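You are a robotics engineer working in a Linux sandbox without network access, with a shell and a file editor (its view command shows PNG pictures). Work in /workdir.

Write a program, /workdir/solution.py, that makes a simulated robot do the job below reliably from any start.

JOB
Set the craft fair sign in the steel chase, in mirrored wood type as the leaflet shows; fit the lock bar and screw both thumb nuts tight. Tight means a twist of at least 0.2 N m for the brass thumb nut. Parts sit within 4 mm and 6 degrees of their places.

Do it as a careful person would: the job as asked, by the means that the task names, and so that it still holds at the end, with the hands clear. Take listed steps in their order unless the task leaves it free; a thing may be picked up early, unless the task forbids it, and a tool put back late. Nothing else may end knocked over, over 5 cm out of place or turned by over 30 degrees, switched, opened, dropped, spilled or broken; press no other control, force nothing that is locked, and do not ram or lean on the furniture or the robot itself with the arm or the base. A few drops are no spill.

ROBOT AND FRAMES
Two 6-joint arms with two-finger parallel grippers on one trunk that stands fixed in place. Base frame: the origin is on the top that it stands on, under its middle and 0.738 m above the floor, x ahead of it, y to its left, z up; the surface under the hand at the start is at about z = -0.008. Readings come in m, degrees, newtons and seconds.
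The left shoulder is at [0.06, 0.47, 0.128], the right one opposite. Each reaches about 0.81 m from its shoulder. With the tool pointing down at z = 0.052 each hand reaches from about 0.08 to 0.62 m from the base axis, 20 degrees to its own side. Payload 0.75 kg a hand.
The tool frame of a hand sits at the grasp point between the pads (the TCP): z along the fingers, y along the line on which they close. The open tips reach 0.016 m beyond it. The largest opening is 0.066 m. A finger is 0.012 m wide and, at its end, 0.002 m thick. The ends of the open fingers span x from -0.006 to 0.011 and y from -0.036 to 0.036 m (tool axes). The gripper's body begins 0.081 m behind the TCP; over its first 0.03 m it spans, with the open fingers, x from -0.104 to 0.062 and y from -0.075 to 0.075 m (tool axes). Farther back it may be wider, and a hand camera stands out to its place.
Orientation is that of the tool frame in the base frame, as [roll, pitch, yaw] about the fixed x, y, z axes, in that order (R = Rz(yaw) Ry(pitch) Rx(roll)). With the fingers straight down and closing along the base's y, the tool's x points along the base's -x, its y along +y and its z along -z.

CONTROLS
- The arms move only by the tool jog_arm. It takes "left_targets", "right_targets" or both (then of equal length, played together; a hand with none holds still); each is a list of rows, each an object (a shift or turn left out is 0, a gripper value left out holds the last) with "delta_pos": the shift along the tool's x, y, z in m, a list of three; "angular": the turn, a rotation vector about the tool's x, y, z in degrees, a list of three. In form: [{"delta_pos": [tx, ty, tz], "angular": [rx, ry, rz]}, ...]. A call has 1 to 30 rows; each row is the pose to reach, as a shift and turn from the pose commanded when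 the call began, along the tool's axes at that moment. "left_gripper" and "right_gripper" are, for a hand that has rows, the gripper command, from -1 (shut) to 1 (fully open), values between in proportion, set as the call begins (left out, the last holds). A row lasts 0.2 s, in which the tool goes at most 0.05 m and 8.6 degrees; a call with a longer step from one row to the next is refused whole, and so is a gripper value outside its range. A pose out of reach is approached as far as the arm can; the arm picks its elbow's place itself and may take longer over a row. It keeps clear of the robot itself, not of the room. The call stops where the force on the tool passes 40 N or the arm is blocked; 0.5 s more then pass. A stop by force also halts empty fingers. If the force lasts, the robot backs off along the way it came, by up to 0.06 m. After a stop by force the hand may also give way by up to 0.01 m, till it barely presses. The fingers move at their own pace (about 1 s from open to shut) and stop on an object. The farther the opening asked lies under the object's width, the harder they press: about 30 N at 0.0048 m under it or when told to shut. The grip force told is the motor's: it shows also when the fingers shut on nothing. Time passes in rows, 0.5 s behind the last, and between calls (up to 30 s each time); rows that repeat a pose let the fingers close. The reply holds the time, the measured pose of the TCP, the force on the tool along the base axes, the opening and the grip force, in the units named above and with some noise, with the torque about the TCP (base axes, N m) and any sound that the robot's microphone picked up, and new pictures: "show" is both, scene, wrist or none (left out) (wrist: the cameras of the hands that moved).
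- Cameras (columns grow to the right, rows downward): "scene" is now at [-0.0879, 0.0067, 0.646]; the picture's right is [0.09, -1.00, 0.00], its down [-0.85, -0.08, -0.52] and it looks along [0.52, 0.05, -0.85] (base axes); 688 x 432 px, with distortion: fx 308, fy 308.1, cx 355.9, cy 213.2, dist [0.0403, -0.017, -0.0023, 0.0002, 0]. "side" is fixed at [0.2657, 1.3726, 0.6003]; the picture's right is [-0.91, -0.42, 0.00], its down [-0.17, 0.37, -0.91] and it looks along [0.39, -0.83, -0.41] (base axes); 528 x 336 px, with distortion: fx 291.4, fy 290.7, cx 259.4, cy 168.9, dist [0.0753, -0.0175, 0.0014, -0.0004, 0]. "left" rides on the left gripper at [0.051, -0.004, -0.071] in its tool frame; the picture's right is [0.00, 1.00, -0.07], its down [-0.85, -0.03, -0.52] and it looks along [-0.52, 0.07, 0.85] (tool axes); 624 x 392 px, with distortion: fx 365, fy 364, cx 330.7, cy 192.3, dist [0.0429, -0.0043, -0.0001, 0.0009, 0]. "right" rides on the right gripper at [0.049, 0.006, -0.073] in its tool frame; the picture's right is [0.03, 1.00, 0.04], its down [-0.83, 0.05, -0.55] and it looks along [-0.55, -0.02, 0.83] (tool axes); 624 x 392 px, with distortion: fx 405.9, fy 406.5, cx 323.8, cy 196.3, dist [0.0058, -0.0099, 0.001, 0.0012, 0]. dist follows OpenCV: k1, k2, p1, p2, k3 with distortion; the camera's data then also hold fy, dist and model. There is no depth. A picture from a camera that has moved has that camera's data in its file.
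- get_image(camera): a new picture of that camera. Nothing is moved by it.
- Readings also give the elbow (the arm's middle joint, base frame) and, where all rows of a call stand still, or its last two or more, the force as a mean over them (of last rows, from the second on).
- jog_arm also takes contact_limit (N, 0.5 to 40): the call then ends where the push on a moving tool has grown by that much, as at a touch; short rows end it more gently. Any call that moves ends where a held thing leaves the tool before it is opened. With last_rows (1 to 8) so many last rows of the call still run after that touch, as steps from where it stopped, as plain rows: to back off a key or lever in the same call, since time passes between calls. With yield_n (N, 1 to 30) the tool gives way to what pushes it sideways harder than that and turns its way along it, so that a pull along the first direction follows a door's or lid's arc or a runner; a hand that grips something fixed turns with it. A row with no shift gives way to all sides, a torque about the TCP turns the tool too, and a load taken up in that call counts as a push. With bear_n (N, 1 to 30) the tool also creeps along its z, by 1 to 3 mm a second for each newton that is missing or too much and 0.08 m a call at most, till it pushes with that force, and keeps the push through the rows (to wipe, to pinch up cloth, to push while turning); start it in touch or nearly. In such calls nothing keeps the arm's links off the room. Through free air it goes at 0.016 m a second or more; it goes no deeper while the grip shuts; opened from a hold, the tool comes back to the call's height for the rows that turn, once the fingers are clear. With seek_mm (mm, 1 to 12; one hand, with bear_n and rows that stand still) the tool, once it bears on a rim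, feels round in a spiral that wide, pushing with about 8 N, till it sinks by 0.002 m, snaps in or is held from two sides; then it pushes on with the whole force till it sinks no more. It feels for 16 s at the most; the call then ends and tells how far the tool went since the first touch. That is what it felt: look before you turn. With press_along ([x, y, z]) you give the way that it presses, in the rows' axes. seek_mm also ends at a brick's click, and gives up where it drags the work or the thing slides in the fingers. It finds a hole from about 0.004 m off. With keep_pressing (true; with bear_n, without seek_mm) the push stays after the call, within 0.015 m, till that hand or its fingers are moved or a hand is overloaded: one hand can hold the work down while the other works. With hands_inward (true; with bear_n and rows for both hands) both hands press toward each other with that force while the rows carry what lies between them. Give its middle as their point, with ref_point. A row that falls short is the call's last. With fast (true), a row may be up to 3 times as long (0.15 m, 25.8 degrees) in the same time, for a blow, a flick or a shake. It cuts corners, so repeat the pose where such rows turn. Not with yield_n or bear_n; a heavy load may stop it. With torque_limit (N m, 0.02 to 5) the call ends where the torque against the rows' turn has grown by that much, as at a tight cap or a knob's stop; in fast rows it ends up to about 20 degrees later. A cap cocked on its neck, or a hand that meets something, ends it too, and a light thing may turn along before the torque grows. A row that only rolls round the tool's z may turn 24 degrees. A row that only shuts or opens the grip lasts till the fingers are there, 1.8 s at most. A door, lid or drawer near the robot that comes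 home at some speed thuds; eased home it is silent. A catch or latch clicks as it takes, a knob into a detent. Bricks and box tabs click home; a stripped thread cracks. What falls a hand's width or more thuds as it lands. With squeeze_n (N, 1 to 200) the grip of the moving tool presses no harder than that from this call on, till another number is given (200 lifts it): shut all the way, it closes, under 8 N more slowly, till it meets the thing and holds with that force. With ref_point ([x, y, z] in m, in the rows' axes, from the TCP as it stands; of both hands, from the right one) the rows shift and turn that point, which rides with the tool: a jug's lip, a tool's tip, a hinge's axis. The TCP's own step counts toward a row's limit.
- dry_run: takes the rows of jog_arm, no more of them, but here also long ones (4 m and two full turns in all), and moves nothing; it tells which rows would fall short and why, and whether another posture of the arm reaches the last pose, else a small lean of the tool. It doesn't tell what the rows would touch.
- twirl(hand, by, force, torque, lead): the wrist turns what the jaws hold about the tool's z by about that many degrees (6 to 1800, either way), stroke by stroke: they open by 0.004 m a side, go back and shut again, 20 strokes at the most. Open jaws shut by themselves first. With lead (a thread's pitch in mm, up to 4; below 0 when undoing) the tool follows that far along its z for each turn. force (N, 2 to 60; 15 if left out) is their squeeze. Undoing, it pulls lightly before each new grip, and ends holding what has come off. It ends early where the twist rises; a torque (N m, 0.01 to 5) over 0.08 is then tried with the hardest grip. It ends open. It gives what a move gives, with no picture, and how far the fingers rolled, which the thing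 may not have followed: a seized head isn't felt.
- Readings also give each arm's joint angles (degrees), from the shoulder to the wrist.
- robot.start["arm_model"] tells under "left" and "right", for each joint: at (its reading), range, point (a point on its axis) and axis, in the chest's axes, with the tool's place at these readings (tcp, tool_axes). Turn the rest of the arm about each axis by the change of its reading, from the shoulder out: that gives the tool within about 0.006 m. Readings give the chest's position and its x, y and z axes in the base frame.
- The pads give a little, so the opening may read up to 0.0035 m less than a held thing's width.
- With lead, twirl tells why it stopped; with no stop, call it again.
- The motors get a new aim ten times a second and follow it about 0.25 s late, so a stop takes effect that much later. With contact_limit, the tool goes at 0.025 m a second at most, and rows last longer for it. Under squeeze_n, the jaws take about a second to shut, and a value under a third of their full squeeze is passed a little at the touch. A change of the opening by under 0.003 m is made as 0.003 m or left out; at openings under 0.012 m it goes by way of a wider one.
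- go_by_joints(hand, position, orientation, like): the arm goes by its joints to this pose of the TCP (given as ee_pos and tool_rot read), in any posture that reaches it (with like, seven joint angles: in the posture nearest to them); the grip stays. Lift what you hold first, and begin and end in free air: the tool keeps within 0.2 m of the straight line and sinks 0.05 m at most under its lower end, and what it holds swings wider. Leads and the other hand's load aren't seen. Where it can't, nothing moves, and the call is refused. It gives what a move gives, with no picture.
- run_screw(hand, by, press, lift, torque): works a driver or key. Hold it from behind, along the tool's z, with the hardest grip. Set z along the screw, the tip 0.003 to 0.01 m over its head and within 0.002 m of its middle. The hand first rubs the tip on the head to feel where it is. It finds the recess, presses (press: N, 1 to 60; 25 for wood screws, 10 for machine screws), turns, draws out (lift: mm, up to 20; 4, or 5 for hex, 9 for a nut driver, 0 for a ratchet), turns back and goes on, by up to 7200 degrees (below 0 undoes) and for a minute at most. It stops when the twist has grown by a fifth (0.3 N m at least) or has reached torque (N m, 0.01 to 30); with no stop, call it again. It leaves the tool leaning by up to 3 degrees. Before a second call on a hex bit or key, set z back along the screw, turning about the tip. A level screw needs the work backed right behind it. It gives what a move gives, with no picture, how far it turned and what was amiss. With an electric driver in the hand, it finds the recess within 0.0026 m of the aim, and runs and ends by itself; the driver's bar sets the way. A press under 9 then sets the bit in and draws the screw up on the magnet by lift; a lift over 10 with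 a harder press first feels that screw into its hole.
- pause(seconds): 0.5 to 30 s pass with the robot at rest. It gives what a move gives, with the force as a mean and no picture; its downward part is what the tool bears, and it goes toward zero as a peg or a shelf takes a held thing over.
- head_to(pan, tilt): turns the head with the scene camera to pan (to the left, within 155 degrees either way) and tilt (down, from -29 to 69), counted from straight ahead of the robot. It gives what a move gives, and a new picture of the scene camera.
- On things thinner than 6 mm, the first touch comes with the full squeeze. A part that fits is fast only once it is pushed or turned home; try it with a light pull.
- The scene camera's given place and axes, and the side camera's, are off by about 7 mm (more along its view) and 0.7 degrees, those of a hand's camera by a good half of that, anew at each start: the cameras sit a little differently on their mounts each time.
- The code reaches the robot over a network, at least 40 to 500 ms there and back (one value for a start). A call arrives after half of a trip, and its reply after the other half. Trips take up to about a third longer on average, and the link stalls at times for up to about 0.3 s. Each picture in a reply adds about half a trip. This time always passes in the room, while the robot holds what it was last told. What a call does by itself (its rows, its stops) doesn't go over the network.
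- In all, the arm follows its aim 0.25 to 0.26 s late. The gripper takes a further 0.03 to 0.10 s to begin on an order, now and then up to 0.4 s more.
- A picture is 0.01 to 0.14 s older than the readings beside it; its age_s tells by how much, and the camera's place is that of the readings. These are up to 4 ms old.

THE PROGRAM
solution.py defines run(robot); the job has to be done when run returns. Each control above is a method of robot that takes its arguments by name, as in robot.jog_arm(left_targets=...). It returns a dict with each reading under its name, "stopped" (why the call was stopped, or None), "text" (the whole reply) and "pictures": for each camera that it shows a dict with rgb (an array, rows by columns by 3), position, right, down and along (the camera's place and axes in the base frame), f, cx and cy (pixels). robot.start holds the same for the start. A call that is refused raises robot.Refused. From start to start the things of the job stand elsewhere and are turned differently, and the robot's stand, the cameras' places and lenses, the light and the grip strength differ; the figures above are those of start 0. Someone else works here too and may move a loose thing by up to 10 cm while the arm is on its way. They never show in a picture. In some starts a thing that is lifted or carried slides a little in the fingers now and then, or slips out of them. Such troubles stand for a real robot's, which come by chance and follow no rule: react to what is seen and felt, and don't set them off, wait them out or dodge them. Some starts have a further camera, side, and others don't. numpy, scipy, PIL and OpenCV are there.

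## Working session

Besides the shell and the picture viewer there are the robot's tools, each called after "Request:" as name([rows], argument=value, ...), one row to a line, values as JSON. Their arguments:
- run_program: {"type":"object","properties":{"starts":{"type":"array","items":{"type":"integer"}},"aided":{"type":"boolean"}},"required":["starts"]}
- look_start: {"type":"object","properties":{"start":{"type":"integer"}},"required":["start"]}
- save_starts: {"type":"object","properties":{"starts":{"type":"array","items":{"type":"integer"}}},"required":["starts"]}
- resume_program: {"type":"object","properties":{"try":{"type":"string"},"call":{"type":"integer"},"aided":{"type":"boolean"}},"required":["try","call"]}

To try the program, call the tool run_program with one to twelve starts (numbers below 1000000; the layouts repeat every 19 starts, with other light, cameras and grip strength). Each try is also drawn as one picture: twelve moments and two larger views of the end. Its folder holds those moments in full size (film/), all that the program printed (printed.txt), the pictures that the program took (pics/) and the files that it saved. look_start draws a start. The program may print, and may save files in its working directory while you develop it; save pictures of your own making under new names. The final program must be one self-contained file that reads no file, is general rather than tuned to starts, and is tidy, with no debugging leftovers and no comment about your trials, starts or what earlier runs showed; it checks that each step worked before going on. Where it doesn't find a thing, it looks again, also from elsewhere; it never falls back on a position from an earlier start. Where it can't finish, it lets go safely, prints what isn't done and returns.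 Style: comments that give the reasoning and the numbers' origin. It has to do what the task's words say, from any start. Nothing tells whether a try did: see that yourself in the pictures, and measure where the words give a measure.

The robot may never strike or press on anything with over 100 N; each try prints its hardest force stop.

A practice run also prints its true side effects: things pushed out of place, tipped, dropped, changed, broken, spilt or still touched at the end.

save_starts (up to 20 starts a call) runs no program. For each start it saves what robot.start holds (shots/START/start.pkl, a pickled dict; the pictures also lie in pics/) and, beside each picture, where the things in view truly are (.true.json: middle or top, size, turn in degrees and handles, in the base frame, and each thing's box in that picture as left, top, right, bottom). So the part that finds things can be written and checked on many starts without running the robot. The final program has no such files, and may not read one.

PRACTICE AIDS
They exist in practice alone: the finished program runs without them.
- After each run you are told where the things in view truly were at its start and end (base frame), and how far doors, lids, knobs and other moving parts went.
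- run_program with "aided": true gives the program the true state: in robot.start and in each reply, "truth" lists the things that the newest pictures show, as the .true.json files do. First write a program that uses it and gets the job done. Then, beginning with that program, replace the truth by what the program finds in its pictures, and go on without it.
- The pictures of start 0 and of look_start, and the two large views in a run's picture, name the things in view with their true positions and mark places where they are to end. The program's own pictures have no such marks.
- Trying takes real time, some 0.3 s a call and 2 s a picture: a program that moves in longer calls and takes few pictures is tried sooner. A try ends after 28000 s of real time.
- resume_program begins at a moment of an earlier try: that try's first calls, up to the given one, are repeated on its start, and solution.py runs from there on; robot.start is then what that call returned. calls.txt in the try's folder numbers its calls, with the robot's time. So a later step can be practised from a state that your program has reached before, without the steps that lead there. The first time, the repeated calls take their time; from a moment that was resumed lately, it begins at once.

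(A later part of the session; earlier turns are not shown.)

```bash
cd /workdir && cat src/55_find* src/65_bench*
```

```text
# ------------------------------------------------------------------------------------------------
# Finding the parts
# ------------------------------------------------------------------------------------------------

# The bench as a map of 2 mm cells: the board and a margin as wide as a part may be moved.
CELL = 2
BENCH = np.stack(np.meshgrid(*(np.arange(-half - 130, half + 130, CELL) for half in BOARD), [0.0], indexing="ij"),
                 axis=-1)[:, :, 0]
ON_BOARD = (abs(BENCH[..., :2]) < BLUE_FACE).all(axis=2)


def from_above(view, image, height):
    """An image as a map of the bench at a height, and where it is seen at under 55 degrees."""
    cells = BENCH + height * Z
    pixels = view.project(cells)
    return pick(image, pixels), (pick(view.free, pixels) > 0) & (unit(view.eye - cells)[..., 2] > 0.57)


def colour_map(views, height, test):
    """The cells of which most views show a tint (green and blue over red) that passes the test."""
    votes = np.zeros(BENCH.shape[:2])
    for view in views:
        tint, seen = from_above(view, view.tint, height)
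        votes += seen * np.where(test(tint[..., 0], tint[..., 1]), 1, -0.9)
    return votes > 0


def patches(cells):
    """The connected patches of a map, each as its cells' places, the largest first."""
    count, labels = cv2.connectedComponents(cv2.morphologyEx(cells.astype(np.uint8), cv2.MORPH_OPEN, disc(3)))
    return sorted((BENCH[labels == label] for label in range(1, count)), key=len, reverse=True)


def long_pose(patch):
    """The middle of a long patch with y along it, to the left, and its length."""
    corners = cv2.boxPoints(cv2.minAreaRect(patch[:, :2].astype(np.float32)))
    along = max(corners[1] - corners[0], corners[2] - corners[1], key=norm)
    along = along * np.copysign(1, along[1])
    return shift(*corners.mean(axis=0), 0) @ turn(Z, np.arctan2(-along[0], along[1]) / DEGREE), norm(along)


def ground(point):
    return 0 if (abs(point[:2]) < BOARD).all() else TABLE


def find_chase(views):
    """The chase. With type in it, only its rail and end blocks show as steel, 14 mm off its middle."""
    steel = colour_map(views, 13, lambda green, blue: (blue > -0.22) & (blue < BLUE) & (abs(green) < 0.15))
    found = []
    for narrowest in (11, 5):
        for patch in patches(cv2.morphologyEx((steel & ON_BOARD).astype(np.uint8), cv2.MORPH_OPEN, disc(narrowest)))[:1]:
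            pose, length = long_pose(patch)
            scale = np.clip(length / (2 * CHASE_HALF[1]), 0.95, 1.07)
            for way, aside in itertools.product((0, 180), (0, -14)):
                guess = Part(CHASE, pose @ turn(Z, way) @ shift(aside, 0, 0), scale)
                found.append(fit(guess, views, RESIZED, (10, 7, 4, 2, 1, 1)))
    return best(part for part in found if part.support > 0.4)


def find_bar(views, scale):
    """The bar, flat or on its edge. It is the reddest wood, but glare can pale a stretch of it."""
    on_edge = shift(-scale * BAR_TOP / 2, 0, scale * BAR_HALF[0]) @ turn(Y, 90)
    found = []
    for limit in (-0.42, -0.35, -0.28):
        red = colour_map(views, 7, lambda green, blue: (green < limit) & (blue < limit))
        for patch in patches(cv2.morphologyEx(red.astype(np.uint8), cv2.MORPH_CLOSE, np.ones((1, 21)))):
            pose, length = long_pose(patch)
            if not 250 < length < 450 or len(patch) * CELL**2 > 45 * length:
                continue
            # The first fit is to the redness alone, where shadows make no edges.
            tinted = [view.showing(400 * np.clip(view.tint[..., [0, 0, 0]] - limit, -0.1, 0.1)) for view in views]
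            # One end of the patch or the other is an end of the bar.
            places = [pose @ shift(0, end * (length / 2 - scale * BAR_HALF[1]), ground(pose[:3, 3])) for end in (1, -1)]
            # A bar that has tipped off the board has its top turned away from it.
            away = turn(Z, 180 * (pose[:3, 0] @ pose[:3, 3] < 0))
            for lie, freedom in ((np.eye(4), LYING), (away @ on_edge, ON_SIDE)):
                rough = [fit(Part(BAR, place @ lie, scale), tinted, freedom, (9, 6, 4, 2)) for place in places]
                found += [fit(part, views, freedom, (2, 1, 1)) for part in rough]
        if found and best(found).support > 0.6:
            break
    return best(part for part in found if part.support > 0.3)


def brass_spots(view):
    """Brass has less blue to its green than any wood; how much less depends on the camera."""
    tint, seen = from_above(view, view.tint, NUT_TOP)
    spots = []
    for limit in (-1.5, -1.2, -0.9, -0.7, -0.5):
        for patch in patches(seen & (tint[..., 1] - tint[..., 0] < limit) & (tint[..., 0] > -0.5)):
            spot = patch.mean(axis=0)
            if 200 < len(patch) * CELL**2 < 1000 and norm(patch - spot, axis=1).max() < 23:
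                spots += [spot] * all(norm(spot - other) > 3 for other in spots)
    return [spot + NUT_TOP * Z for spot in spots]


def nuts_in(view, scale):
    """The nuts that a picture may show: on either end or on the rim, on the bench or on the chase."""
    lies = [(np.eye(4), LYING), (turn(X, 180), LYING), *((turn(Z, yaw) @ turn(Y, 90), ON_SIDE) for yaw in range(0, 360, 30))]
    found = []
    for spot, height, (lie, freedom) in itertools.product(brass_spots(view), (0, 18, 28), lies):
        nut = Part(NUT, lie, scale)
        knurl = nut.point((BOSS_TOP + NUT_TOP) / 2 * Z)
        place = view.hit(view.project(spot), ground(spot) + height + knurl[2] - nut.body()[:, 2].min())
        found.append((fit(replace(nut, pose=moved(lie, place - knurl)), [view], freedom), LOOSE if height else freedom))
    return [(nut, freedom) for nut, freedom in found if nut.support > 0.5]


def find_nuts(views, scale):
    """The nuts that all pictures of their spots bear out."""
    merits = {}
    for nut, freedom in itertools.chain(*(nuts_in(view, scale) for view in views)):
        showing = nut.showing(views)
        nut = fit(nut, showing, freedom)
        # An upright nut's outline is the plainest, so it has to fit better. Most likely it is on the bench.
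        merit = nut.support - 0.1 * (nut.lean < 20)
        if merit > (0.52 if len(showing) > 1 else 0.65):
            merits[nut] = merit + 0.08 * (freedom != LOOSE)
    return distinct(merits, 20, merits.get)


class GlyphBank:
    """Small pictures of each sign at each turn and slant, as seen along the line of sight."""

    SIZE, STEP, SLIDE = 30, 1.5, 6

    def __init__(self):
        slants = [(0, 0), *((30, a) for a in range(0, 180, 45)), *((48, a) for a in range(0, 180, 30))]
        fine = self._plane(3 * self.SIZE, self.STEP / 3)
        self.entries, faces, prints = [], [], []
        for shape, (slant, way) in itertools.product(BLOCKS.values(), slants):
            for yaw in range(0, 360 // len(shape.ways), 15):
                axes = (turn(Z, way) @ turn(X, slant) @ turn(Z, yaw - way))[:3, :3]
                points = fine @ np.linalg.inv(axes[:2, :2]).T
                self.entries.append((shape, axes))
                faces.append(self._shrunk((abs(points) < shape.high[:2]).all(axis=2)) > 0.7)
                prints.append(-self._shrunk(shape.inked(points)))
        self.faces = np.array(faces, np.float32)
        self.areas = self.faces.sum(axis=1)
        prints = self.faces * (prints - ((self.faces * prints).sum(axis=1) / self.areas)[:, None])
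        self.prints = unit(prints).astype(np.float32)

    @staticmethod
    def _plane(count, step):
        return np.stack(np.meshgrid(*2 * [step * (np.arange(count) - (count - 1) / 2)]), axis=-1)

    @staticmethod
    def _shrunk(image):
        return cv2.GaussianBlur(image.astype(np.float32), (0, 0), 1.6)[1::3, 1::3].ravel()

    def guesses(self, view, spot, scale):
        """The blocks whose sign best correlates with the picture round a spot."""
        toward = unit(view.eye - spot)
        right = unit(np.cross(toward, view.camera[:3, 1]))
        sight = np.c_[right, np.cross(toward, right), toward]
        plane = spot + self._plane(3 * (self.SIZE + 2 * self.SLIDE), scale * self.STEP / 3) @ sight[:, :2].T
        # In green the red flower is as dark as the ink.
        patch = cv2.blur(pick(view.rgb, view.project(plane))[..., 1], (3, 3))[1::3, 1::3]
        windows = np.lib.stride_tricks.sliding_window_view(patch - patch.mean(), (self.SIZE, self.SIZE))
        windows = windows.reshape(-1, self.SIZE**2)
        spread = windows**2 @ self.faces.T - (windows @ self.faces.T) ** 2 / self.areas
        match = windows @ self.prints.T / np.sqrt(np.maximum(spread, 0) + 25 * self.areas)
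        slides = self._plane(2 * self.SLIDE + 1, scale * self.STEP).reshape(-1, 2) @ sight[:, :2].T
        peaks = match.max(axis=0)
        tried = []
        for index in np.argsort(-peaks)[:40]:
            shape, axes = self.entries[index]
            if peaks[index] < max(0.6, peaks.max() - 0.12) or shape in tried:
                continue
            tried.append(shape)
            face = spot + slides[match[:, index].argmax()]
            # Most blocks lie level; if not, a slant toward the camera and one away from it look alike.
            up, mirror = unit(np.cross(Z, np.cross(sight @ axes[:, 1], toward))), np.diag([1, 1, -1])
            level = frame(np.c_[np.cross(up, Z), up, Z], view.hit(view.project(face), ground(face) + scale * 21))
            for pose, freedom in ((level, UPRIGHT), (frame(sight @ axes, face), LOOSE),
                                  (frame(sight @ mirror @ axes @ mirror, face), LOOSE)):
                # The flower repeats every 60 degrees, but its block does not.
                for yaw in (0, 60, 120) if shape.sign == "*" else (0,):
                    guess = Part(shape, pose @ shift(0, 0, -scale * 21) @ turn(Z, yaw), scale)
                    yield fit(guess, [view], freedom, (5, 3, 2))


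@functools.cache
def glyph_bank():
    return GlyphBank()


def likeness(block, view):
    """The correlation of the picture with the ink and the wood that the block would show."""
    shape = block.shape
    eye = carry(inverse(block.pose), view.eye) / block.scale - BLOCK_TOP * Z
    if unit(eye)[2] < 0.35:
        return 0
    face = lattice(shape.high * (-1, -1, 1) + (1, 1, 0), shape.high - (1, 1, 0), 1.2)
    wall = eye / eye[2] * (BLOCK_TOP - BLOCK_WOOD)
    ink = np.mean([np.max([shape.inked(face + near + k * wall) for k in (0, 0.5, 1)], axis=0)
                   for near in 0.6 * np.array([X, Y, -X, -Y])], axis=0)
    shown = view.shows(block.point(face))
    if shown.mean() < 0.7:
        return 0
    red, green, blue = view.at(view.rgb, block.point(face[shown])).T
    wood = ink[shown] < 0.5
    # The wood is warm in colour and some three times as bright as the ink.
    if wood.all() or not wood.any() or blue[wood].mean() > 0.85 * red[wood].mean():
        return 0
    if green[wood].mean() < 1.35 * green[~wood].mean():
        return 0
    # Shade on the wood and gloss on the ink are cut off.
    green = np.log(np.clip(green, np.median(green[~wood]), np.median(green[wood])) + 5)
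    return -np.cov(ink[shown], green)[0, 1] / np.sqrt(ink[shown].var() * (green.var() + 0.002))


def levelled(part, view):
    """The part refitted as lying flat, if it nearly does so on the table, the board or the chase."""
    height = min(TABLE, 0, part.scale * PLATE_TOP, key=lambda z: abs(z - part.pose[2, 3]))
    if part.lean > 12 or abs(height - part.pose[2, 3]) > 6:
        return part
    pose, rise = aligned(part.pose, part.pose[:3, 2], Z), norm(part.face - part.pose[:3, 3])
    pose[:3, 3] = view.hit(view.project(part.face), height + rise) - rise * Z
    flat = fit(replace(part, pose=pose), [view], LYING, (2, 1, 0.7))
    # Nothing here is thin enough to prop a part up by a mm or two, so that much is the fit's error.
    nearly = part.lean < 5 and abs(height - part.pose[2, 3]) < 3
    return flat if flat.support > part.support - (0.25 if nearly else 0.06) else part


def block_at(view, spot, scale):
    """The block whose sign the picture shows round a spot, if any."""
    found = [fit(guess, [view], LOOSE, (2, 1, 0.7)) for guess in glyph_bank().guesses(view, spot, scale)]
    scores = [likeness(block, view) for block in found]
    # Any dark strip looks somewhat like an I, so that letter has to match better.
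    ranks = {block: score + block.support - block.lean / 1000 for block, score in zip(found, scores)
             if min(score - 0.84, block.support - 0.58) > 0.08 * (block.shape.sign == "I")}
    return max(ranks, key=ranks.get, default=None)


def seen_again(part, view):
    """The part measured anew in a close picture; None if it isn't within about a centimetre."""
    legible, found = part.legible(view), []
    for offset in (0 * X, *np.vstack([4 * np.eye(3), -4 * np.eye(3), 8 * np.eye(3), -8 * np.eye(3)])):
        guess = replace(part, pose=part.pose @ shift(*offset))
        guess = fit(fit(guess, [view], STEADY, (4, 3)), [view], LOOSE if legible else STEADY, (2, 1.5, 1, 0.7))
        if guess.support > 0.6 and (not legible or likeness(guess, view) > 0.7):
            found.append(guess)
            if guess.support > 0.78:
                break
    return best(found)


def seen_in_line(block, view):
    """A block measured anew as standing on the chase's plate, if it does."""
    pose = aligned(block.pose, block.pose[:3, 2], Z)
    pose[2, 3] = block.scale * PLATE_TOP
    found = best(fit(replace(block, pose=pose @ shift(along, 0, 0), packed=True), [view]) for along in (0, 3, -3))
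    return found if found.support > 0.65 and likeness(found, view) > 0.85 else None


def seen_on_stud(nut, top, view):
    """A nut measured anew as sitting on a stud, if it does. That tells its height far better."""
    guesses = (replace(nut, pose=shift(*top) @ shift(0, 0, -depth)) for depth in (4, 8, 11))
    found = best(fit(guess, [view], ON_STUD) for guess in guesses)
    return found if found.support > 0.7 else None


def blocks_in(view, scale):
    """The blocks whose sign a picture shows.

    They are sought where there is much ink: strokes up to 12 mm wide that lack the warm colour of
    what is on both sides of them, or a spot that is redder than all round it.
    """
    warmth = np.maximum(cv2.blur(view.rgb[..., 0] - view.rgb[..., 2], (2, 2)), 0)
    around = cv2.morphologyEx(warmth, cv2.MORPH_CLOSE, disc(2 * round(6 * view.focal[0] / view.eye[2]) + 3))
    strokes = (around > 15) & (warmth < 0.35 * around) & (view.tint[..., 1] < BLUE + 0.1)
    layers, seen = from_above(view, np.dstack([strokes, view.tint]), 16)
    red = (cv2.morphologyEx(layers[..., 1], cv2.MORPH_BLACKHAT, disc(17)) > 0.3) & (layers[..., 1] < -0.5)
    ink = cv2.GaussianBlur((layers[..., 0] + 0.5 * red) * seen, (0, 0), 4.5)
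    peaks = (ink == cv2.dilate(ink, disc(11))) & (ink > 0.055)
    found = [block_at(view, spot + 16 * Z, scale) for spot in BENCH[peaks & seen]]
    return [levelled(block, view) for block in distinct(filter(None, found), 10)]


def readings(block, views):
    """The block's likeness in each view that has its whole sign in plain sight."""
    return [likeness(block, view) for view in views
            if block.legible(view) and view.shows(block.point(block.shape.rim + BLOCK_WOOD * Z)).mean() > 0.9]


def find_blocks(views, scale):
    """The blocks that one picture shows and the others bear out."""
    merits = {}
    for block in itertools.chain(*(blocks_in(view, scale) for view in views)):
        showing = block.showing(views)
        block = fit(block, showing, LOOSE if block.lean > 1 else LYING)
        merit = sum(score - 0.35 for score in readings(block, showing))
        if merit > 0.45 and block.support > 0.5 and -4 < block.body()[:, 2].min() - TABLE < 50:
            merits[block] = merit + 0.2 * (block.lean < 1)
    return distinct(merits, 14, merits.get)


def oblongs(views, size):
    """The level poses at which the bench best shows the rim of a box's top, with how well it does."""
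    ground_map = np.where((abs(BENCH[..., :2]) < BOARD).all(axis=2, keepdims=True), 0, TABLE)
    slopes, count = 0, 0.5
    for view in views:
        # In the mean of the views only those edges stay sharp that are truly at this height.
        light, seen = from_above(view, np.log(cv2.GaussianBlur(view.rgb, (0, 0), 1.2) + 10), ground_map + size[2])
        seen = cv2.erode(seen.astype(np.uint8), disc(3))[..., None]
        slopes, count = slopes + seen * np.array(np.gradient(light, axis=(0, 1))), count + seen
    slopes = (slopes / count).astype(np.float32)
    yaws, scores = range(0, 180, 12), []
    for yaw in yaws:
        axes, sides = turn(Z, yaw)[:2, :2], []
        cells = lattice((-24, -24), (24, 24), CELL).reshape(25, 25, 2) @ axes
        for across, along in ((0, 1), (1, 0)):
            step, drift = (norm(np.tensordot(axes[:, k], slopes, 1), axis=2) for k in (across, along))
            edge = np.clip((step - drift) / 0.1, 0, 1).astype(np.float32)
            for side in (0.5, -0.5):
                line = np.maximum(CELL - abs(cells[..., across] - side * size[across]), 0)
                line *= abs(cells[..., along]) < size[along] / 2 - CELL
                sides.append(cv2.filter2D(edge, -1, line / line.sum()))
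        scores.append(np.prod(np.add(sides, 0.15), axis=0))
    score = np.max(scores, axis=0)
    peaks = (score == cv2.dilate(score, disc(9))) & (score > 0.08)
    return [(value, shift(*spot[:2], ground(spot)) @ turn(Z, yaws[index]))
            for value, spot, index in zip(score[peaks], BENCH[peaks], np.argmax(scores, axis=0)[peaks])]


def inkiness(block, views):
    """Over 0 if the views show ink where the block has its sign, under 0 if they show bare wood."""
    face = block.point(lattice(block.shape.high * (-0.7, -0.7, 1.05), block.shape.high * (0.7, 0.7, 1.05), 2))
    votes = []
    for view in views:
        wood = view.at(view.rgb, block.middle * (1, 1, 0) + block.body()[:, 2].max() * Z)[0]
        colours = view.at(view.rgb, face) + 4
        # Shade darkens the wood but keeps it warm; black ink is grey, and red ink has little green.
        ink = (colours[:, 1] < 0.4 * wood[1]) & ((colours[:, 2] > 0.7 * colours[:, 0]) | (colours[:, 1] < 0.4 * colours[:, 0]))
        votes.append(max(0, unit(view.eye - block.face) @ block.pose[:3, 2]) * (ink.mean() - 0.2))
    return sum(votes)


def find_unread(views, shape, scale, vacant):
    """A block that lies on a side, an end or its face, on one of the spots that vacant allows."""
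    found = []
    for lie, freedom in ((turn(Y, 90), ON_SIDE), (turn(X, 90), ON_END), (turn(X, 180), LYING)):
        size = scale * abs(lie[:3, :3]) @ (shape.high - shape.low)
        size[2] = scale * abs(lie[2, :3]) @ (shape.width, BLOCK_LENGTH, BLOCK_TOP)
        poses = [pose for _, pose in sorted(oblongs(views, size), key=lambda peak: -peak[0]) if vacant(pose[:3, 3])]
        for pose in poses[:4]:
            wood_middle = pose @ shift(0, 0, size[2] - scale * abs(lie[2, :3]) @ (shape.high - shape.low) / 2)
            for way in (0, 180):
                block = Part(shape, wood_middle @ turn(Z, way) @ lie @ shift(0, 0, -scale * BLOCK_WOOD / 2), scale, unread=True)
                showing = block.showing(views)
                if len(showing) > 1:
                    block = fit(block, showing, freedom)
                    if block.support > 0.45: note('  unread', block.middle.round(), block.pose[:3, 2], block.support, inkiness(block, showing), len(showing))  #DEV
                    found += [(block.support + 0.05 * np.tanh(3 * inkiness(block, showing)), block)] * int(block.support > 0.55)
    return max(found, key=lambda entry: entry[0], default=(0, None))[1]
# ------------------------------------------------------------------------------------------------
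# What lies where, and where there is room for a hand
# ------------------------------------------------------------------------------------------------


@functools.cache
def hand_points(opening):
    """Points on a hand in its tool frame, and the distance that each should keep from things."""
    fingers = []
    for depth in (0, 4, 8, 14, 22, 32, 45, 60):
        back, out = depth * INNER_EDGE, depth * OUTER_EDGE
        finger = lattice((PAD_X[0] + back[0], opening / 2, TIP - depth),
                         (PAD_X[1] + out[0], opening / 2 + TIP_THICKNESS + out[1], TIP - depth), 4 + depth / 5)
        fingers += [finger, finger * (1, -1, 1)]
    # The gripper's body as the robot's description gives it, the camera and the wrist.
    bulk = [lattice((-104, -75, -111), (62, 75, -81), 30), lattice((35, -22, -80), (68, 22, -64), 22),
            lattice((-35, -35, -230), (35, 35, -140), 45)]
    points = np.vstack(fingers + bulk)
    return points, np.clip(0.08 * (TIP - points[:, 2]), 0, 8)


def surroundings(points, base):
    """How far points are from all that isn't a part, given the pose of the robot's base frame."""
    far = 2000
    robot = carry(inverse(base), points)
    pole = norm(robot[:, :2], axis=1)
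    mirrored = np.c_[robot[:, 0] - 60, abs(robot[:, 1]) - 470, robot[:, 2]]
    waist = norm(mirrored[:, :2], axis=1)
    return np.min([
        points[:, 2] - TABLE,
        box_distance(points, np.r_[-BOARD, -far], np.r_[BOARD, 0]),
        # The leaflet stands 15 mm or more behind the board and leans back by 33 degrees.
        np.maximum(0.85 * (BOARD[0] + 15 - points[:, 0]) + 0.52 * (points[:, 2] - TABLE), abs(points[:, 1]) - 300),
        # Other people's things, up to 100 mm high, may lie beyond the board's right end.
        np.maximum(0.8 * (points[:, 1] + BOARD[1] + 50) + 0.6 * (points[:, 2] - TABLE), points[:, 2] - 90),
        # The head's pole and its foot; each arm's plate, foot and shoulder.
        pole - 40, np.maximum(pole - 62, robot[:, 2] - 70),
        box_distance(mirrored, np.array([-far, -106, -far]), np.array([112, 106, 6])),
        np.maximum(waist - 105, robot[:, 2] - 30), np.maximum(waist - 72, robot[:, 2] - 200)], axis=0)


def slot(index):
    """A block's place in the chase's frame, with the line packed against its first end."""
    along = SLOT_END - sum(BLOCK_WIDTHS[sign] for sign in LINE[:index]) - BLOCK_WIDTHS[LINE[index]] / 2
    return np.array([RAIL_FACE - BLOCK_LENGTH / 2, along, PLATE_TOP])


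class Lost(Exception):
    """Things aren't where they were thought to be, so the bench has to be looked over again."""


class Bench:
    """The parts where they were last seen."""

    def __init__(self):
        self.parts = []

    def of(self, *shapes):
        return [part for part in self.parts if part.shape in shapes]

    @property
    def blocks(self):
        return self.of(*BLOCKS.values())

    @property
    def chase(self):
        return self.of(CHASE)[0]

    @property
    def scale(self):
        return self.chase.scale

    def in_chase(self, nominal):
        """The pose at a place of the chase, with the chase's axes."""
        return frame(self.chase.pose[:3, :3], self.chase.point(nominal))

    def place(self, index):
        """The pose of a block in the line: its top points to the rail."""
        return self.in_chase(slot(index)) @ turn(Z, -90)

    def off_place(self, block, index):
        """How far a block is from a place in the line: mm along the chase's axes, and degrees."""
        place = self.place(index)
        degrees = min(apart(place @ turn(Z, way), block.pose)[1] for way in block.shape.ways)
        return np.r_[gap(place, block.pose)[:3] @ self.chase.pose[:3, :3], degrees]

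    def block_in(self, index):
        """The block that stands in a place of the line, if the right one does, near enough to be pushed home."""
        blocks = self.of(BLOCKS[LINE[index]])
        return next((block for block in blocks if (abs(self.off_place(block, index)) < (6, 6, 2, 10)).all()), None)

    @property
    def line(self):
        return [self.block_in(index) for index in range(len(LINE))]

    def stud_top(self, side):
        return self.chase.point((STUD_X, side * STUD_Y, STUD_TOP))

    def sits_on(self, nut, side):
        offset = nut.pose[:3, 3] - self.stud_top(side)
        return nut.shape is NUT and norm(offset[:2]) < 4 and offset[2] < -1.5

    def nut_on(self, side):
        return next((part for part in self.parts if self.sits_on(part, side)), None)

    def distance(self, points, base, ignore=()):
        near = [part for part in self.parts if part not in ignore and part.distance(points[0]) < 220]
        return np.min([surroundings(points, base), *(part.distance(points) for part in near)], axis=0)

    def room(self, arm, tool, opening, ignore=()):
        """How many mm a hand has to spare at a pose."""
        points, margins = hand_points(round(opening))
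        return (self.distance(carry(tool, points), arm.locator.base, ignore) - margins).min()

    def reachable(self, arm, tool, opening, ignore=(), room=0):
        return joint_room(arm.rough_joints(tool)) > 0 and self.room(arm, tool, opening, ignore) > room

    def note(self, part):
        """Takes a part in, in place of what was thought to lie on its spot."""
        self.parts = [other for other in self.parts if other.shape is CHASE or part.distance(other.middle) > 0] + [part]

    def strike(self, part):
        self.parts = [other for other in self.parts if other is not part]

    def note_small_parts(self, views, base):
        """Takes in the blocks and nuts that pictures show, and strikes blocks that they show to be gone.

        What has been fitted is known from closer looks, so it is left as it is.
        """
        fitted = list(filter(None, [*self.line, self.nut_on(1), self.nut_on(-1)]))
        for block in self.blocks:
            scores = readings(block, views)
            if block not in fitted and scores and scores[-1] < 0.4:
                self.strike(block)
        for part in find_nuts(views, self.scale) + find_blocks(views, self.scale):
            if surroundings(part.middle[None], base) > 0 and all(other.distance(part.middle) > 0 for other in fitted):
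                self.note(part)

        def vacant(spot):
            return self.distance(np.array([spot + 15 * Z]), base) > 4

        for sign, shape in BLOCKS.items():
            if len(views) > 1 and len(self.of(shape)) < LINE.count(sign):
                self.parts += filter(None, [find_unread(views, shape, self.scale, vacant)])

    def recheck(self, part, view):
        """Measures a part anew in a close picture. If it isn't where it was, it is struck."""
        found = None
        if isinstance(part.shape, Block) and part.lean < 8 and self.chase.distance(part.pose[:3, 3]) < 3:
            found = seen_in_line(part, view)
        for side in (1, -1):
            if self.sits_on(part, side):
                found = seen_on_stud(part, self.stud_top(side), view)
        if not found:
            reach = norm(part.middle - view.eye)
            view = without(view, [block for block in self.blocks if norm(block.middle - view.eye) < reach], 0)
            found = seen_again(part, view)
            found = found and levelled(found, view)
        self.strike(part)
        if found:
            part.pose = found.pose
            self.note(part)
        return bool(found)

    def move_chase(self, pose):
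        """Gives the chase a new pose. What stands in it goes along; all these parts are returned."""
        change = pose @ inverse(self.chase.pose)
        inside = [part for part in self.parts if self.chase.distance(part.pose[:3, 3]) < 3]
        for part in inside:
            part.pose = change @ part.pose
        return inside

    def recheck_chase(self, view, *held):
        """Measures the chase anew in a close picture."""
        chase = self.chase
        view = without(view, [part for part in (*self.parts, *held) if part is not chase], 2)
        found = fit(chase, [view], (1.5, 1.5, 0, 0, 0, 0.2, 0))
        note('  chase', six(gap(chase.pose, found.pose))[[0, 1, 5]], found.support, len(found.outline(view)[0]))  #DEV
        if len(chase.outline(view)[0]) > 30 and found.support < 0.6:
            # It may have been pushed, and have turned about its other end.
            guesses = (replace(chase, pose=chase.pose @ shift(*offset)) for offset in lattice((-8, -8, 0), (8, 8, 0), 8))
            found = best([found, *(fit(guess, [view], (8, 8, 0, 0, 0, 2, 0), (6, 4, 2, 1, 0.7)) for guess in guesses)])
            note('  CHASE', six(gap(chase.pose, found.pose))[[0, 1, 5]], found.support)  #DEV
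            if found.support < 0.5:
                raise Lost
        if found.support > 0.6:
            self.move_chase(found.pose)


def without(view, parts, margin):
    """The view with some parts, and a margin in mm round them, taken out of its free area."""
    view = copy.copy(view)
    view.free = view.free.copy()
    for part in parts:
        low, high = part.shape.boxes[0]
        points = part.point(lattice(low - margin, high + margin, 40))
        points = points[(points - view.eye) @ view.camera[:3, 2] > 20]
        if len(points):
            cv2.fillConvexPoly(view.free, cv2.convexHull(view.project(points).astype(np.int32)), 0)
    return view
```

```bash
cd /workdir && cat src/60_arm* src/70_shop* src/75_type*
```

```text
# ------------------------------------------------------------------------------------------------
# Moving the arms
# ------------------------------------------------------------------------------------------------

FULL_OPENING = 66
FINGERTIP = np.array([PAD_MIDDLE, 0, TIP])
TOOL_DOWN = turn(Y, 180)


class Stuck(Exception):
    """The job can't go on; the message tells what isn't done."""


class Rig:
    """The robot and its newest readings. Its moves are for one arm or for both together."""

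    def __init__(self, robot):
        self.robot, self.reply = robot, robot.start
        self.arms = [Arm(self, "left", 1), Arm(self, "right", -1)]

    def call(self, control, **arguments):
        self.reply = getattr(self.robot, control)(**arguments)
        return self.reply

    def jog(self, commands, opening=None, **options):
        """Plays each arm's commanded poses; False if the robot stopped short."""
        count = max(map(len, commands.values()))
        for first in range(0, count, 30):
            arguments = {}
            for arm, poses in commands.items():
                poses = (poses + count * poses[-1:])[first:min(first + 30, count)]
                steps = [gap(np.eye(4), inverse(arm.command) @ pose) for pose in poses]
                arguments[f"{arm.name}_targets"] = [
                    {"delta_pos": (step[:3] / 1000).tolist(), "angular": (step[3:] / DEGREE).tolist()} for step in steps]
                if opening is not None:
                    arguments[f"{arm.name}_gripper"] = float(2 * opening / FULL_OPENING - 1)
                arm.command = poses[-1]
            reply = self.call("jog_arm", **arguments, **options)
            if reply["stopped"] or "out of reach" in reply["text"]:
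                for arm in self.arms if reply["stopped"] else commands:
                    arm.lose_command()
                return False
        return True

    def grip(self, arms, opening):
        """Sets the fingers and waits for them: at times they begin only when the call is over."""
        for _ in range(4):
            self.jog({arm: 2 * arm.at_rest() for arm in arms}, opening)
            if all(abs(arm.opening - opening) < 3 if opening else arm.squeezes for arm in arms):
                break

    def glide(self, routes, pace=6, **options):
        """Moves each hand along straight lines through its true poses, at about so many mm a row."""
        routes = {arm: [arm.reading, *map(arm.locator.reading_for, poses)] for arm, poses in routes.items()}
        paths = {arm: [] for arm in routes}
        for legs in zip(*map(itertools.pairwise, routes.values())):
            shares = eased(3 + max(max(np.multiply(apart(*leg), (1, 3))) for leg in legs) / pace)
            for arm, (start, end) in zip(routes, legs):
                paths[arm] += [arm.linkage.joints(nudge(start, share * gap(start, end))) for share in shares]
        return self.jog({arm: arm.commands(path) for arm, path in paths.items()}, **options)

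    def settle(self, targets, level, over=1.2, under=1.2):
        """Brings the fingertips to within so many mm beside, over and under their places at the targets."""
        for _ in range(5):
            goals = {arm: arm.correction(target, level, over, under) for arm, target in targets.items()}
            commands = {arm: arm.commands([arm.joints_for(goal)]) for arm, goal in goals.items() if goal is not None}
            if not commands or not self.jog(commands):
                break


def eased(count):
    """Shares of a way for so many rows, with a soft start and end."""
    time = np.arange(1, int(count) + 1) / int(count)
    return time**2 * (3 - 2 * time)


class Arm:
    """Moves a hand to true poses. Rows count from the commanded pose, so that is kept track of."""

    def __init__(self, rig, name, side):
        self.rig, self.name, self.side = rig, name, side
        self.linkage = Linkage(side)
        self.locator = Locator(self.linkage)
        self.command, self.in_step = self.reading, False

    @property
    def reading(self):
        axes = Rotation.from_euler("xyz", self.rig.reply[f"{self.name}_tool_rot"], degrees=True).as_matrix()
        return frame(axes, 1000 * np.array(self.rig.reply[f"{self.name}_ee_pos"]))

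    @property
    def joints(self):
        return self.linkage.joints(self.reading)

    @property
    def pose(self):
        return self.locator.true_pose(self.reading)

    @property
    def opening(self):
        return 1000 * self.rig.reply[f"{self.name}_width"]

    @property
    def squeezes(self):
        # The full grip is about 30 N.
        return self.rig.reply[f"{self.name}_grasp_force"] > 18

    def joints_for(self, pose):
        return self.linkage.joints(self.locator.reading_for(pose))

    def rough_joints(self, pose):
        """Good to some degrees, which the joint limits allow for, and quick enough for planning."""
        return self.linkage.joints(inverse(self.locator.base) @ pose)

    def stretch(self, points):
        return norm((points - carry(self.locator.base, self.linkage.shoulder))[..., :2], axis=-1)

    def lose_command(self):
        """After a stop both arms are commanded to where they are; after a row out of reach, roughly so."""
        self.command, self.in_step = self.reading, False

    def regain_command(self):
        """A move by joints sets the command outright. It needs free air."""
        if not self.in_step:
            turned = Rotation.from_matrix(self.command[:3, :3]).as_euler("xyz", degrees=True)
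            with contextlib.suppress(self.rig.robot.Refused):
                self.rig.call("go_by_joints", hand=self.name, position=(self.command[:3, 3] / 1000).tolist(),
                              orientation=turned.tolist(), like=np.insert(self.joints, 2, 0).tolist())
                self.in_step = True

    def commands(self, path):
        """The commanded poses that take the joints along a path, ahead of it by sag and friction."""
        at, poses = self.joints, [self.command]
        aim = at - self.linkage.friction(at)[0]
        for goal in path:
            sag, trail = self.linkage.friction(goal)
            way = np.sign(goal - at) * (abs(goal - at) > 0.05)
            lead = goal - sag + way * trail
            if len(path) == 1:
                # A correction: a joint that stuck short needs its command moved on in any case.
                lead = way * np.maximum(way * lead, way * (self.linkage.joints(self.command) + goal - at))
            aim, at = np.where(way, lead, aim), np.where(way, goal, at)
            last, step = poses[-1], gap(poses[-1], self.linkage.tool(aim))
            rows = int(max(norm(step[:3]) / 48, norm(step[3:]) / DEGREE / 8.3)) + 1
            poses += [nudge(last, step * (row + 1) / rows) for row in range(rows)]
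        return poses[1:]

    def at_rest(self):
        """The command that just bears the arm's weight. A joint left straining at its friction creeps."""
        return self.commands([self.joints])

    def swing(self, goal, outward=0, upward=0):
        """The joints' path to a goal, even in reach and height but for a bulge of so many mm."""
        start, shoulder = self.joints, self.linkage.shoulder
        ends = np.array([self.linkage.tool(joints)[:3, 3] - shoulder for joints in (start, goal)])
        length = norm(ends[1] - ends[0]) + 2 * (outward + upward)
        path = []
        for share in eased(4 + max(length / 22, abs(goal - start).max() / 5, (ends[0] - ends[1])[2] / 12)):
            pose, bulge = self.linkage.tool(start + share * (goal - start)), np.sin(np.pi * share)
            reach = np.interp(share, (0, 1), norm(ends[:, :2], axis=1)) + bulge * outward
            height = np.interp(share, (0, 1), ends[:, 2]) + bulge * upward
            pose[:3, 3] = shoulder + reach * unit((pose[:3, 3] - shoulder) * (1, 1, 0)) + height * Z
            path.append(self.linkage.joints(pose))
        return path

    def correction(self, target, level, over, under):
        """The pose to aim at so that the fingertips get to their place; None if they are there.

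        The joints stick and slip by a fifth of a degree, which is 2 mm from the shoulder but a
        third of that from the wrist. So the wrist takes up what is left.
        """
        pose = self.pose
        tip, wrist = carry(pose, FINGERTIP), carry(pose, -HAND * Z)
        error = carry(target, FINGERTIP) - tip
        if not -over < error[2] < under:
            return target
        target, error = moved(target, -error[2] * Z), error * (1, 1, 0)
        twist = gap(pose, target)[3:] @ pose[:3, 2] / DEGREE
        if norm(error) < level and abs(twist) < 1:
            return None
        if norm(error) > 3.5:
            return target
        return aligned(pose @ shift(0, 0, -HAND), tip - wrist, tip + error - wrist) @ shift(0, 0, HAND) @ turn(Z, twist)

    def follow(self, path, **options):
        return self.rig.jog({self: self.commands(path)}, **options)

    def glide(self, *targets, **options):
        return self.rig.glide({self: targets}, **options)

    def picture(self):
        self.rig.jog({self: self.at_rest()}, show="wrist")
        return View(self.rig.reply["pictures"][self.name], self.reading, self.opening)

    def look(self):
        view = self.picture()
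        self.locator.locate(view)
        return view
# ------------------------------------------------------------------------------------------------
# Getting about and looking
# ------------------------------------------------------------------------------------------------

# The first looks, in the base frame: a picture from OVERVIEW mm covers about this spacing.
OVERVIEW = 280
SURVEY = {"left": (540, 380, 220, 60), "right": (-110, -280)}
SURVEY_AHEAD = (150, 275, 400)
# The ray, in the camera's axes, on which a thing is well clear of the fingers and the picture's rim.
AIM = unit(np.array([0, -0.24, 1]))


class Shop:
    """The robot at the bench."""

    def __init__(self, robot):
        self.rig, self.bench = Rig(robot), Bench()
        self.arms = self.rig.arms
        self.parked = set()
        # The moves whose part is in the fingers.
        self.held = ()

    @staticmethod
    def parking(arm):
        """In the base frame: high before its own shoulder, out of the other arm's reach."""
        return shift(300, 420 * arm.side, 250) @ TOOL_DOWN

    @property
    def base(self):
        return self.arms[0].locator.base

    @property
    def last_spot(self):
        """Where the hand that is at work is."""
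        return min((arm.pose[:3, 3] for arm in self.arms), key=lambda spot: spot[2])

    def park(self, arm):
        if arm not in self.parked:
            self.move(arm, arm.locator.base @ self.parking(arm))
            self.parked.add(arm)

    def move(self, arm, tool, opening=None):
        """Takes a hand through free air, by the flattest path that has room."""
        arm.regain_command()
        goal, choices = arm.joints_for(tool), []
        for bulge in ((0, 0), (0, 25), (50, 25), (0, 60), (100, 60)):
            path = arm.swing(goal, *bulge)
            rooms = [self.bench.room(arm, arm.locator.true_pose(arm.linkage.tool(joints)), arm.opening) for joints in path]
            choices.append((min(rooms), path))
            if min(rooms) > min(22, rooms[0] - 2, rooms[-1] - 2):
                break
        self.parked.discard(arm)
        return arm.follow(max(choices, key=lambda choice: choice[0])[1], opening=opening)

    def travel(self, arm, tool, opening=None):
        """Like move, with the other arm out of the way."""
        for other in self.arms:
            if other is not arm:
                self.park(other)
        return self.move(arm, tool, opening)

    def look_at(self, point, distance=OVERVIEW, arms=None, toward_eye=Z):
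        """Brings a camera to where it sees a point from about a direction; gives the arm, if any can."""
        choices = []
        for arm, yaw, pitch in itertools.product(arms or self.arms, range(0, 360, 15), range(-30, 31, 10)):
            tool = turn(Z, yaw) @ TOOL_DOWN @ turn(Y, pitch)
            tool[:3, 3] = point - carry(tool @ arm.locator.mount, distance * AIM)
            joints, camera = arm.rough_joints(tool), tool @ arm.locator.mount
            if joint_room(joints) > 0:
                # Off the wanted direction is bad, and so is a long way or a view off the grid.
                beyond = camera[:3, 3] + camera[:3, 2] * camera[2, 3] / max(0.1, -camera[2, 2])
                cost = max(10, angle(camera[:3, 3] - point, toward_eye)) + abs(joints - arm.joints).max() / 25
                cost += np.maximum(abs(beyond[:2]) - BOARD + 60, 0).sum() / 8 + 6 * (arm in self.parked)
                choices.append((cost + 5 * abs(np.sin(yaw * DEGREE)), arm, tool))
        for _, arm, tool in sorted(choices, key=lambda choice: choice[0]):
            if self.bench.room(arm, tool, FULL_OPENING) > 20:
                self.travel(arm, tool, FULL_OPENING)
                return arm
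        return None

    def look_round(self, part):
        """Pictures of a part from close by: from behind its face, from the side and from before it."""
        before = unit(part.pose[:3, 2] * (1, 1, 0) + 0.01 * X)
        arms = (self.look_at(part.middle, 200, toward_eye=Z + 0.6 * side) for side in (-before, np.cross(Z, before), before))
        return [arm.look() for arm in arms if arm]

    def overview(self, arm):
        """Pictures of an arm's side of the bench. The first ones also calibrate its camera."""
        places = [(x, y, 10) for column, y in enumerate(SURVEY[arm.name]) for x in SURVEY_AHEAD[::(-1) ** column]]
        for aside in (0, 70, -70):
            views = [arm.picture() for place in carry(arm.locator.base, places) if self.look_at(place + aside * Y, arms=[arm])]
            if arm.locator.calibrate(views):
                return views
        raise Stuck("the work board was not found")

    def survey(self):
        """Parks the hands, looks over the bench and finds the chase and all else that shows."""
        for arm in 2 * self.arms:
            if not arm.in_step:
                arm.command = self.parking(arm)
                arm.regain_command()
                self.parked.add(arm)
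        for arm in self.arms:
            if arm.locator.mount is None:
                arm.locator.mount = arm.picture().camera
        views = [view for arm in self.arms for view in self.overview(arm)]
        bench = self.bench
        chase = self.search(find_chase, np.zeros(3), views)
        if not chase:
            raise Stuck("the chase was not found")
        # If the chase has been moved, what was in it has gone along.
        inside = bench.move_chase(chase.pose) if bench.of(CHASE) else [chase]
        bench.parts = list(inside)
        if not bench.of(BAR):
            bench.parts += filter(None, [find_bar(views, chase.scale)])
        bench.note_small_parts(views, self.base)
        self.search(lambda _: len(bench.blocks) >= len(LINE), np.zeros(3), views)
        note('survey', bench.scale, ''.join(b.shape.sign for b in bench.blocks), len(bench.of(NUT)), len(bench.of(BAR)))  #DEV

    def search(self, find, around, views=()):
        """Looks at ever more of the bench, outward from a spot, till find gives something for the views."""
        views = list(views)
        cells = BENCH.reshape(-1, 3)
        unseen = (surroundings(cells + 20 * Z, self.base) > 5) & (abs(cells[:, :2]) < BOARD + 100).all(axis=1)
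        unseen = unseen.reshape(ON_BOARD.shape)
        fresh = views
        while True:
            for view in fresh:
                unseen &= cv2.erode(from_above(view, view.free, 15)[1].astype(np.uint8), disc(25)) == 0
            found = find(views)
            if found or not unseen.any():
                return found
            spots = BENCH[unseen]
            nearest = spots[norm(spots - around, axis=1).argmin()]
            unseen &= norm(BENCH - nearest, axis=2) > 40
            arm = self.look_at(spots[norm(spots - nearest, axis=1) < 70].mean(axis=0) + 15 * Z)
            fresh = [arm.look()] if arm else []
            views = views + fresh
            note('search', nearest)  #DEV
            if fresh and self.bench.of(CHASE):
                self.bench.note_small_parts(views[-6:], self.base)
# ------------------------------------------------------------------------------------------------
# Setting the type
# ------------------------------------------------------------------------------------------------

# A block is taken by its ends, with the fingertips this high up it: in the chase they are then
# 3.4 mm above the rail.
SETTING_GRIP = 13
# A hand stops up to 2 mm off its aim. So a block comes down this far from the rail and from its
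# neighbour, and is then pushed as far beyond them; the arm gives by a mm for each newton.
PLAY = 3.5


def setting_move(bench, arms, block, index):
    """The best way to take a block straight to its place in the line, if there is one."""
    if block.lean > 8:
        return None
    moves = []
    for arm, flip, tilt, way in itertools.product(arms, (1, -1), (0, 10, -10, 20, -20), block.shape.ways):
        tool = tool_at(block.point((SETTING_GRIP + abs(tilt) / 20) * Z), flip * block.pose[:3, 1], tilt)
        moves.append(Move(arm, block, tool, block.scale * BLOCK_LENGTH, bench.place(index) @ turn(Z, way), bench.chase))
    if bench.block_in(index) is block:
        moves = [move for move in moves if apart(block.pose, move.target)[1] < 90]
    # With the camera over the free end of the line, the block shows better.
    moves.sort(key=lambda move: move.cost + (move.there()[:3, 0] @ bench.chase.pose[:3, 1] > 0))
    line = bench.line
    return next((move for move in moves if move.possible(bench, move.tool, line) and move.possible(bench, move.there(), line)), None)


def over_place(bench, move, *offset):
    """The tool's pose for the block at an offset in the chase's axes, the fingers clear of the rail."""
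    tips = carry(move.there(), hand_points(round(move.width))[0])[:, 2].min()
    return move.there(bench.chase.pose[:3, :3] @ offset + max(0, bench.scale * RAIL_TOP + 1.5 - tips - offset[2]) * Z)


def lower_block(shop, move, index):
    """Lowers the held block into the chase; False if it comes down on something."""
    arm, bench = move.arm, shop.bench
    pose = functools.partial(over_place, bench, move)
    neighbour = bench.block_in(index - 1) if index else None
    along = -PLAY + (min(0, bench.off_place(neighbour, index - 1)[1]) if neighbour else 0)
    arm.glide(pose(-PLAY, along, BLOCK_TOP + 5))
    shop.rig.settle({arm: pose(-PLAY, along, BLOCK_TOP + 5)}, 1.2, 3, 3)
    if index == len(LINE) - 1:
        # The last gap has under 3 mm of play. Still above the end block, the block presses the
        # line together, and then slides down along its neighbour.
        height = RAIL_TOP - PLATE_TOP + 3.5
        arm.glide(pose(-PLAY, along, height), pose(-PLAY, PLAY, height), pace=2.5)
        along = 0.5
    arm.glide(pose(-PLAY, along, 2), pace=3)
    note('  low', move.error @ bench.chase.pose[:3, :3])  #DEV
    return move.holds and gap(pose(-PLAY, along, 2), arm.pose)[2] < 3.5


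def push_home(shop, move, index):
    """Slides the held block against its neighbour, then against the rail, and sets it down."""
    pose = functools.partial(over_place, shop.bench, move)
    if index < len(LINE) - 1:
        move.arm.glide(pose(-1, PLAY, 1.5), pose(PLAY, 1, 1.5), pose(PLAY, 1, -0.5), pace=2.5)
    else:
        move.arm.glide(pose(PLAY, -1.3, 1.5), pose(PLAY, -1.3, -0.5), pace=2.5)
    note('  home', move.error @ shop.bench.chase.pose[:3, :3], shop.rig.reply[move.arm.name + '_ft_force'])  #DEV


def snug(bench, index):
    """Whether a place has its block, with no corner in the way of the bar, which has 1.3 mm to spare."""
    block = bench.block_in(index)
    if not block:
        return False
    toward_rail, along, _, degrees = bench.off_place(block, index)
    return abs(toward_rail) + block.shape.width / 2 * degrees * DEGREE < 1.1 and along > -3.5 and degrees < 3


def in_the_way(bench, block, index):
    """What lies where a block has to come down, if anything does."""
    landing = replace(block, pose=moved(bench.place(index), bench.chase.pose[:3, :3] @ (-PLAY, -PLAY, 0)))
    others = (part for part in bench.parts if part not in (bench.chase, block, *bench.line[:index]))
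    return next((part for part in others if part.distance(landing.body(6)).min() < 1), None)


def set_block(shop, index):
    """Takes the next step toward having a place of the line filled."""
    bench = shop.bench
    shape, place = BLOCKS[LINE[index]], bench.place(index)[:3, 3]

    def loose(_views=()):
        line = bench.line
        return [block for block in bench.of(shape) if block not in line]

    block = standing = bench.block_in(index)
    if not standing:
        # Of two like letters, a dropped one has to be found first: it may lie in the way.
        shop.search(lambda views: len(bench.of(shape)) >= LINE.count(shape.sign) and loose(), shop.last_spot)
        if not loose():
            raise Stuck(f"the {shape.name} was not found")
        block = min(loose(), key=lambda block: norm(block.middle - place))
        if obstacle := in_the_way(bench, block, index):
            note('IN THE WAY', obstacle.shape.name)  #DEV
            obstacle = look_closer(shop, obstacle)
            if move := obstacle and approach(shop, obstacle, lambda: staging_move(shop, obstacle, place, lambda *_: True)):
                stage(shop, move)
            return
    block = look_closer(shop, block)
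    move = block and fetch(shop, block, place, lambda on, part: setting_move(on, shop.arms, part, index))
    if move and (bench.block_in(index) is block or bring(shop, move) and lower_block(shop, move, index)):
        push_home(shop, move, index)
        view = release(shop, move)
        for neighbour in filter(None, bench.line[max(0, index - 2):index]):
            if readings(neighbour, [view]):
                bench.recheck(neighbour, view)
        note('  off', index, *[bench.off_place(b, k) for k, b in enumerate(bench.line) if b and index - 2 <= k <= index])  #DEV


def inspect_line(shop):
    """Measures each block of the line once more; a later one may have pushed it."""
    bench = shop.bench
    for group in np.array_split(np.arange(len(LINE)), 3):
        if arm := shop.look_at(bench.chase.point(slot(group[1]) + BLOCK_TOP * Z), 190):
            view = arm.look()
            bench.recheck_chase(view)
            for block in filter(None, [bench.block_in(index) for index in group]):
                bench.recheck(block, view)
    note('inspected', *[b and bench.off_place(b, k) for k, b in enumerate(bench.line)])  #DEV


def set_line(shop):
    inspected = False
    for _ in range(45):
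        index = next((index for index in range(len(LINE)) if not snug(shop.bench, index)), None)
        if index is not None:
            set_block(shop, index)
            put_away(shop)
        elif inspected:
            return
        else:
            inspect_line(shop)
        inspected = index is None
    raise Stuck("the type would not go into the chase")
```

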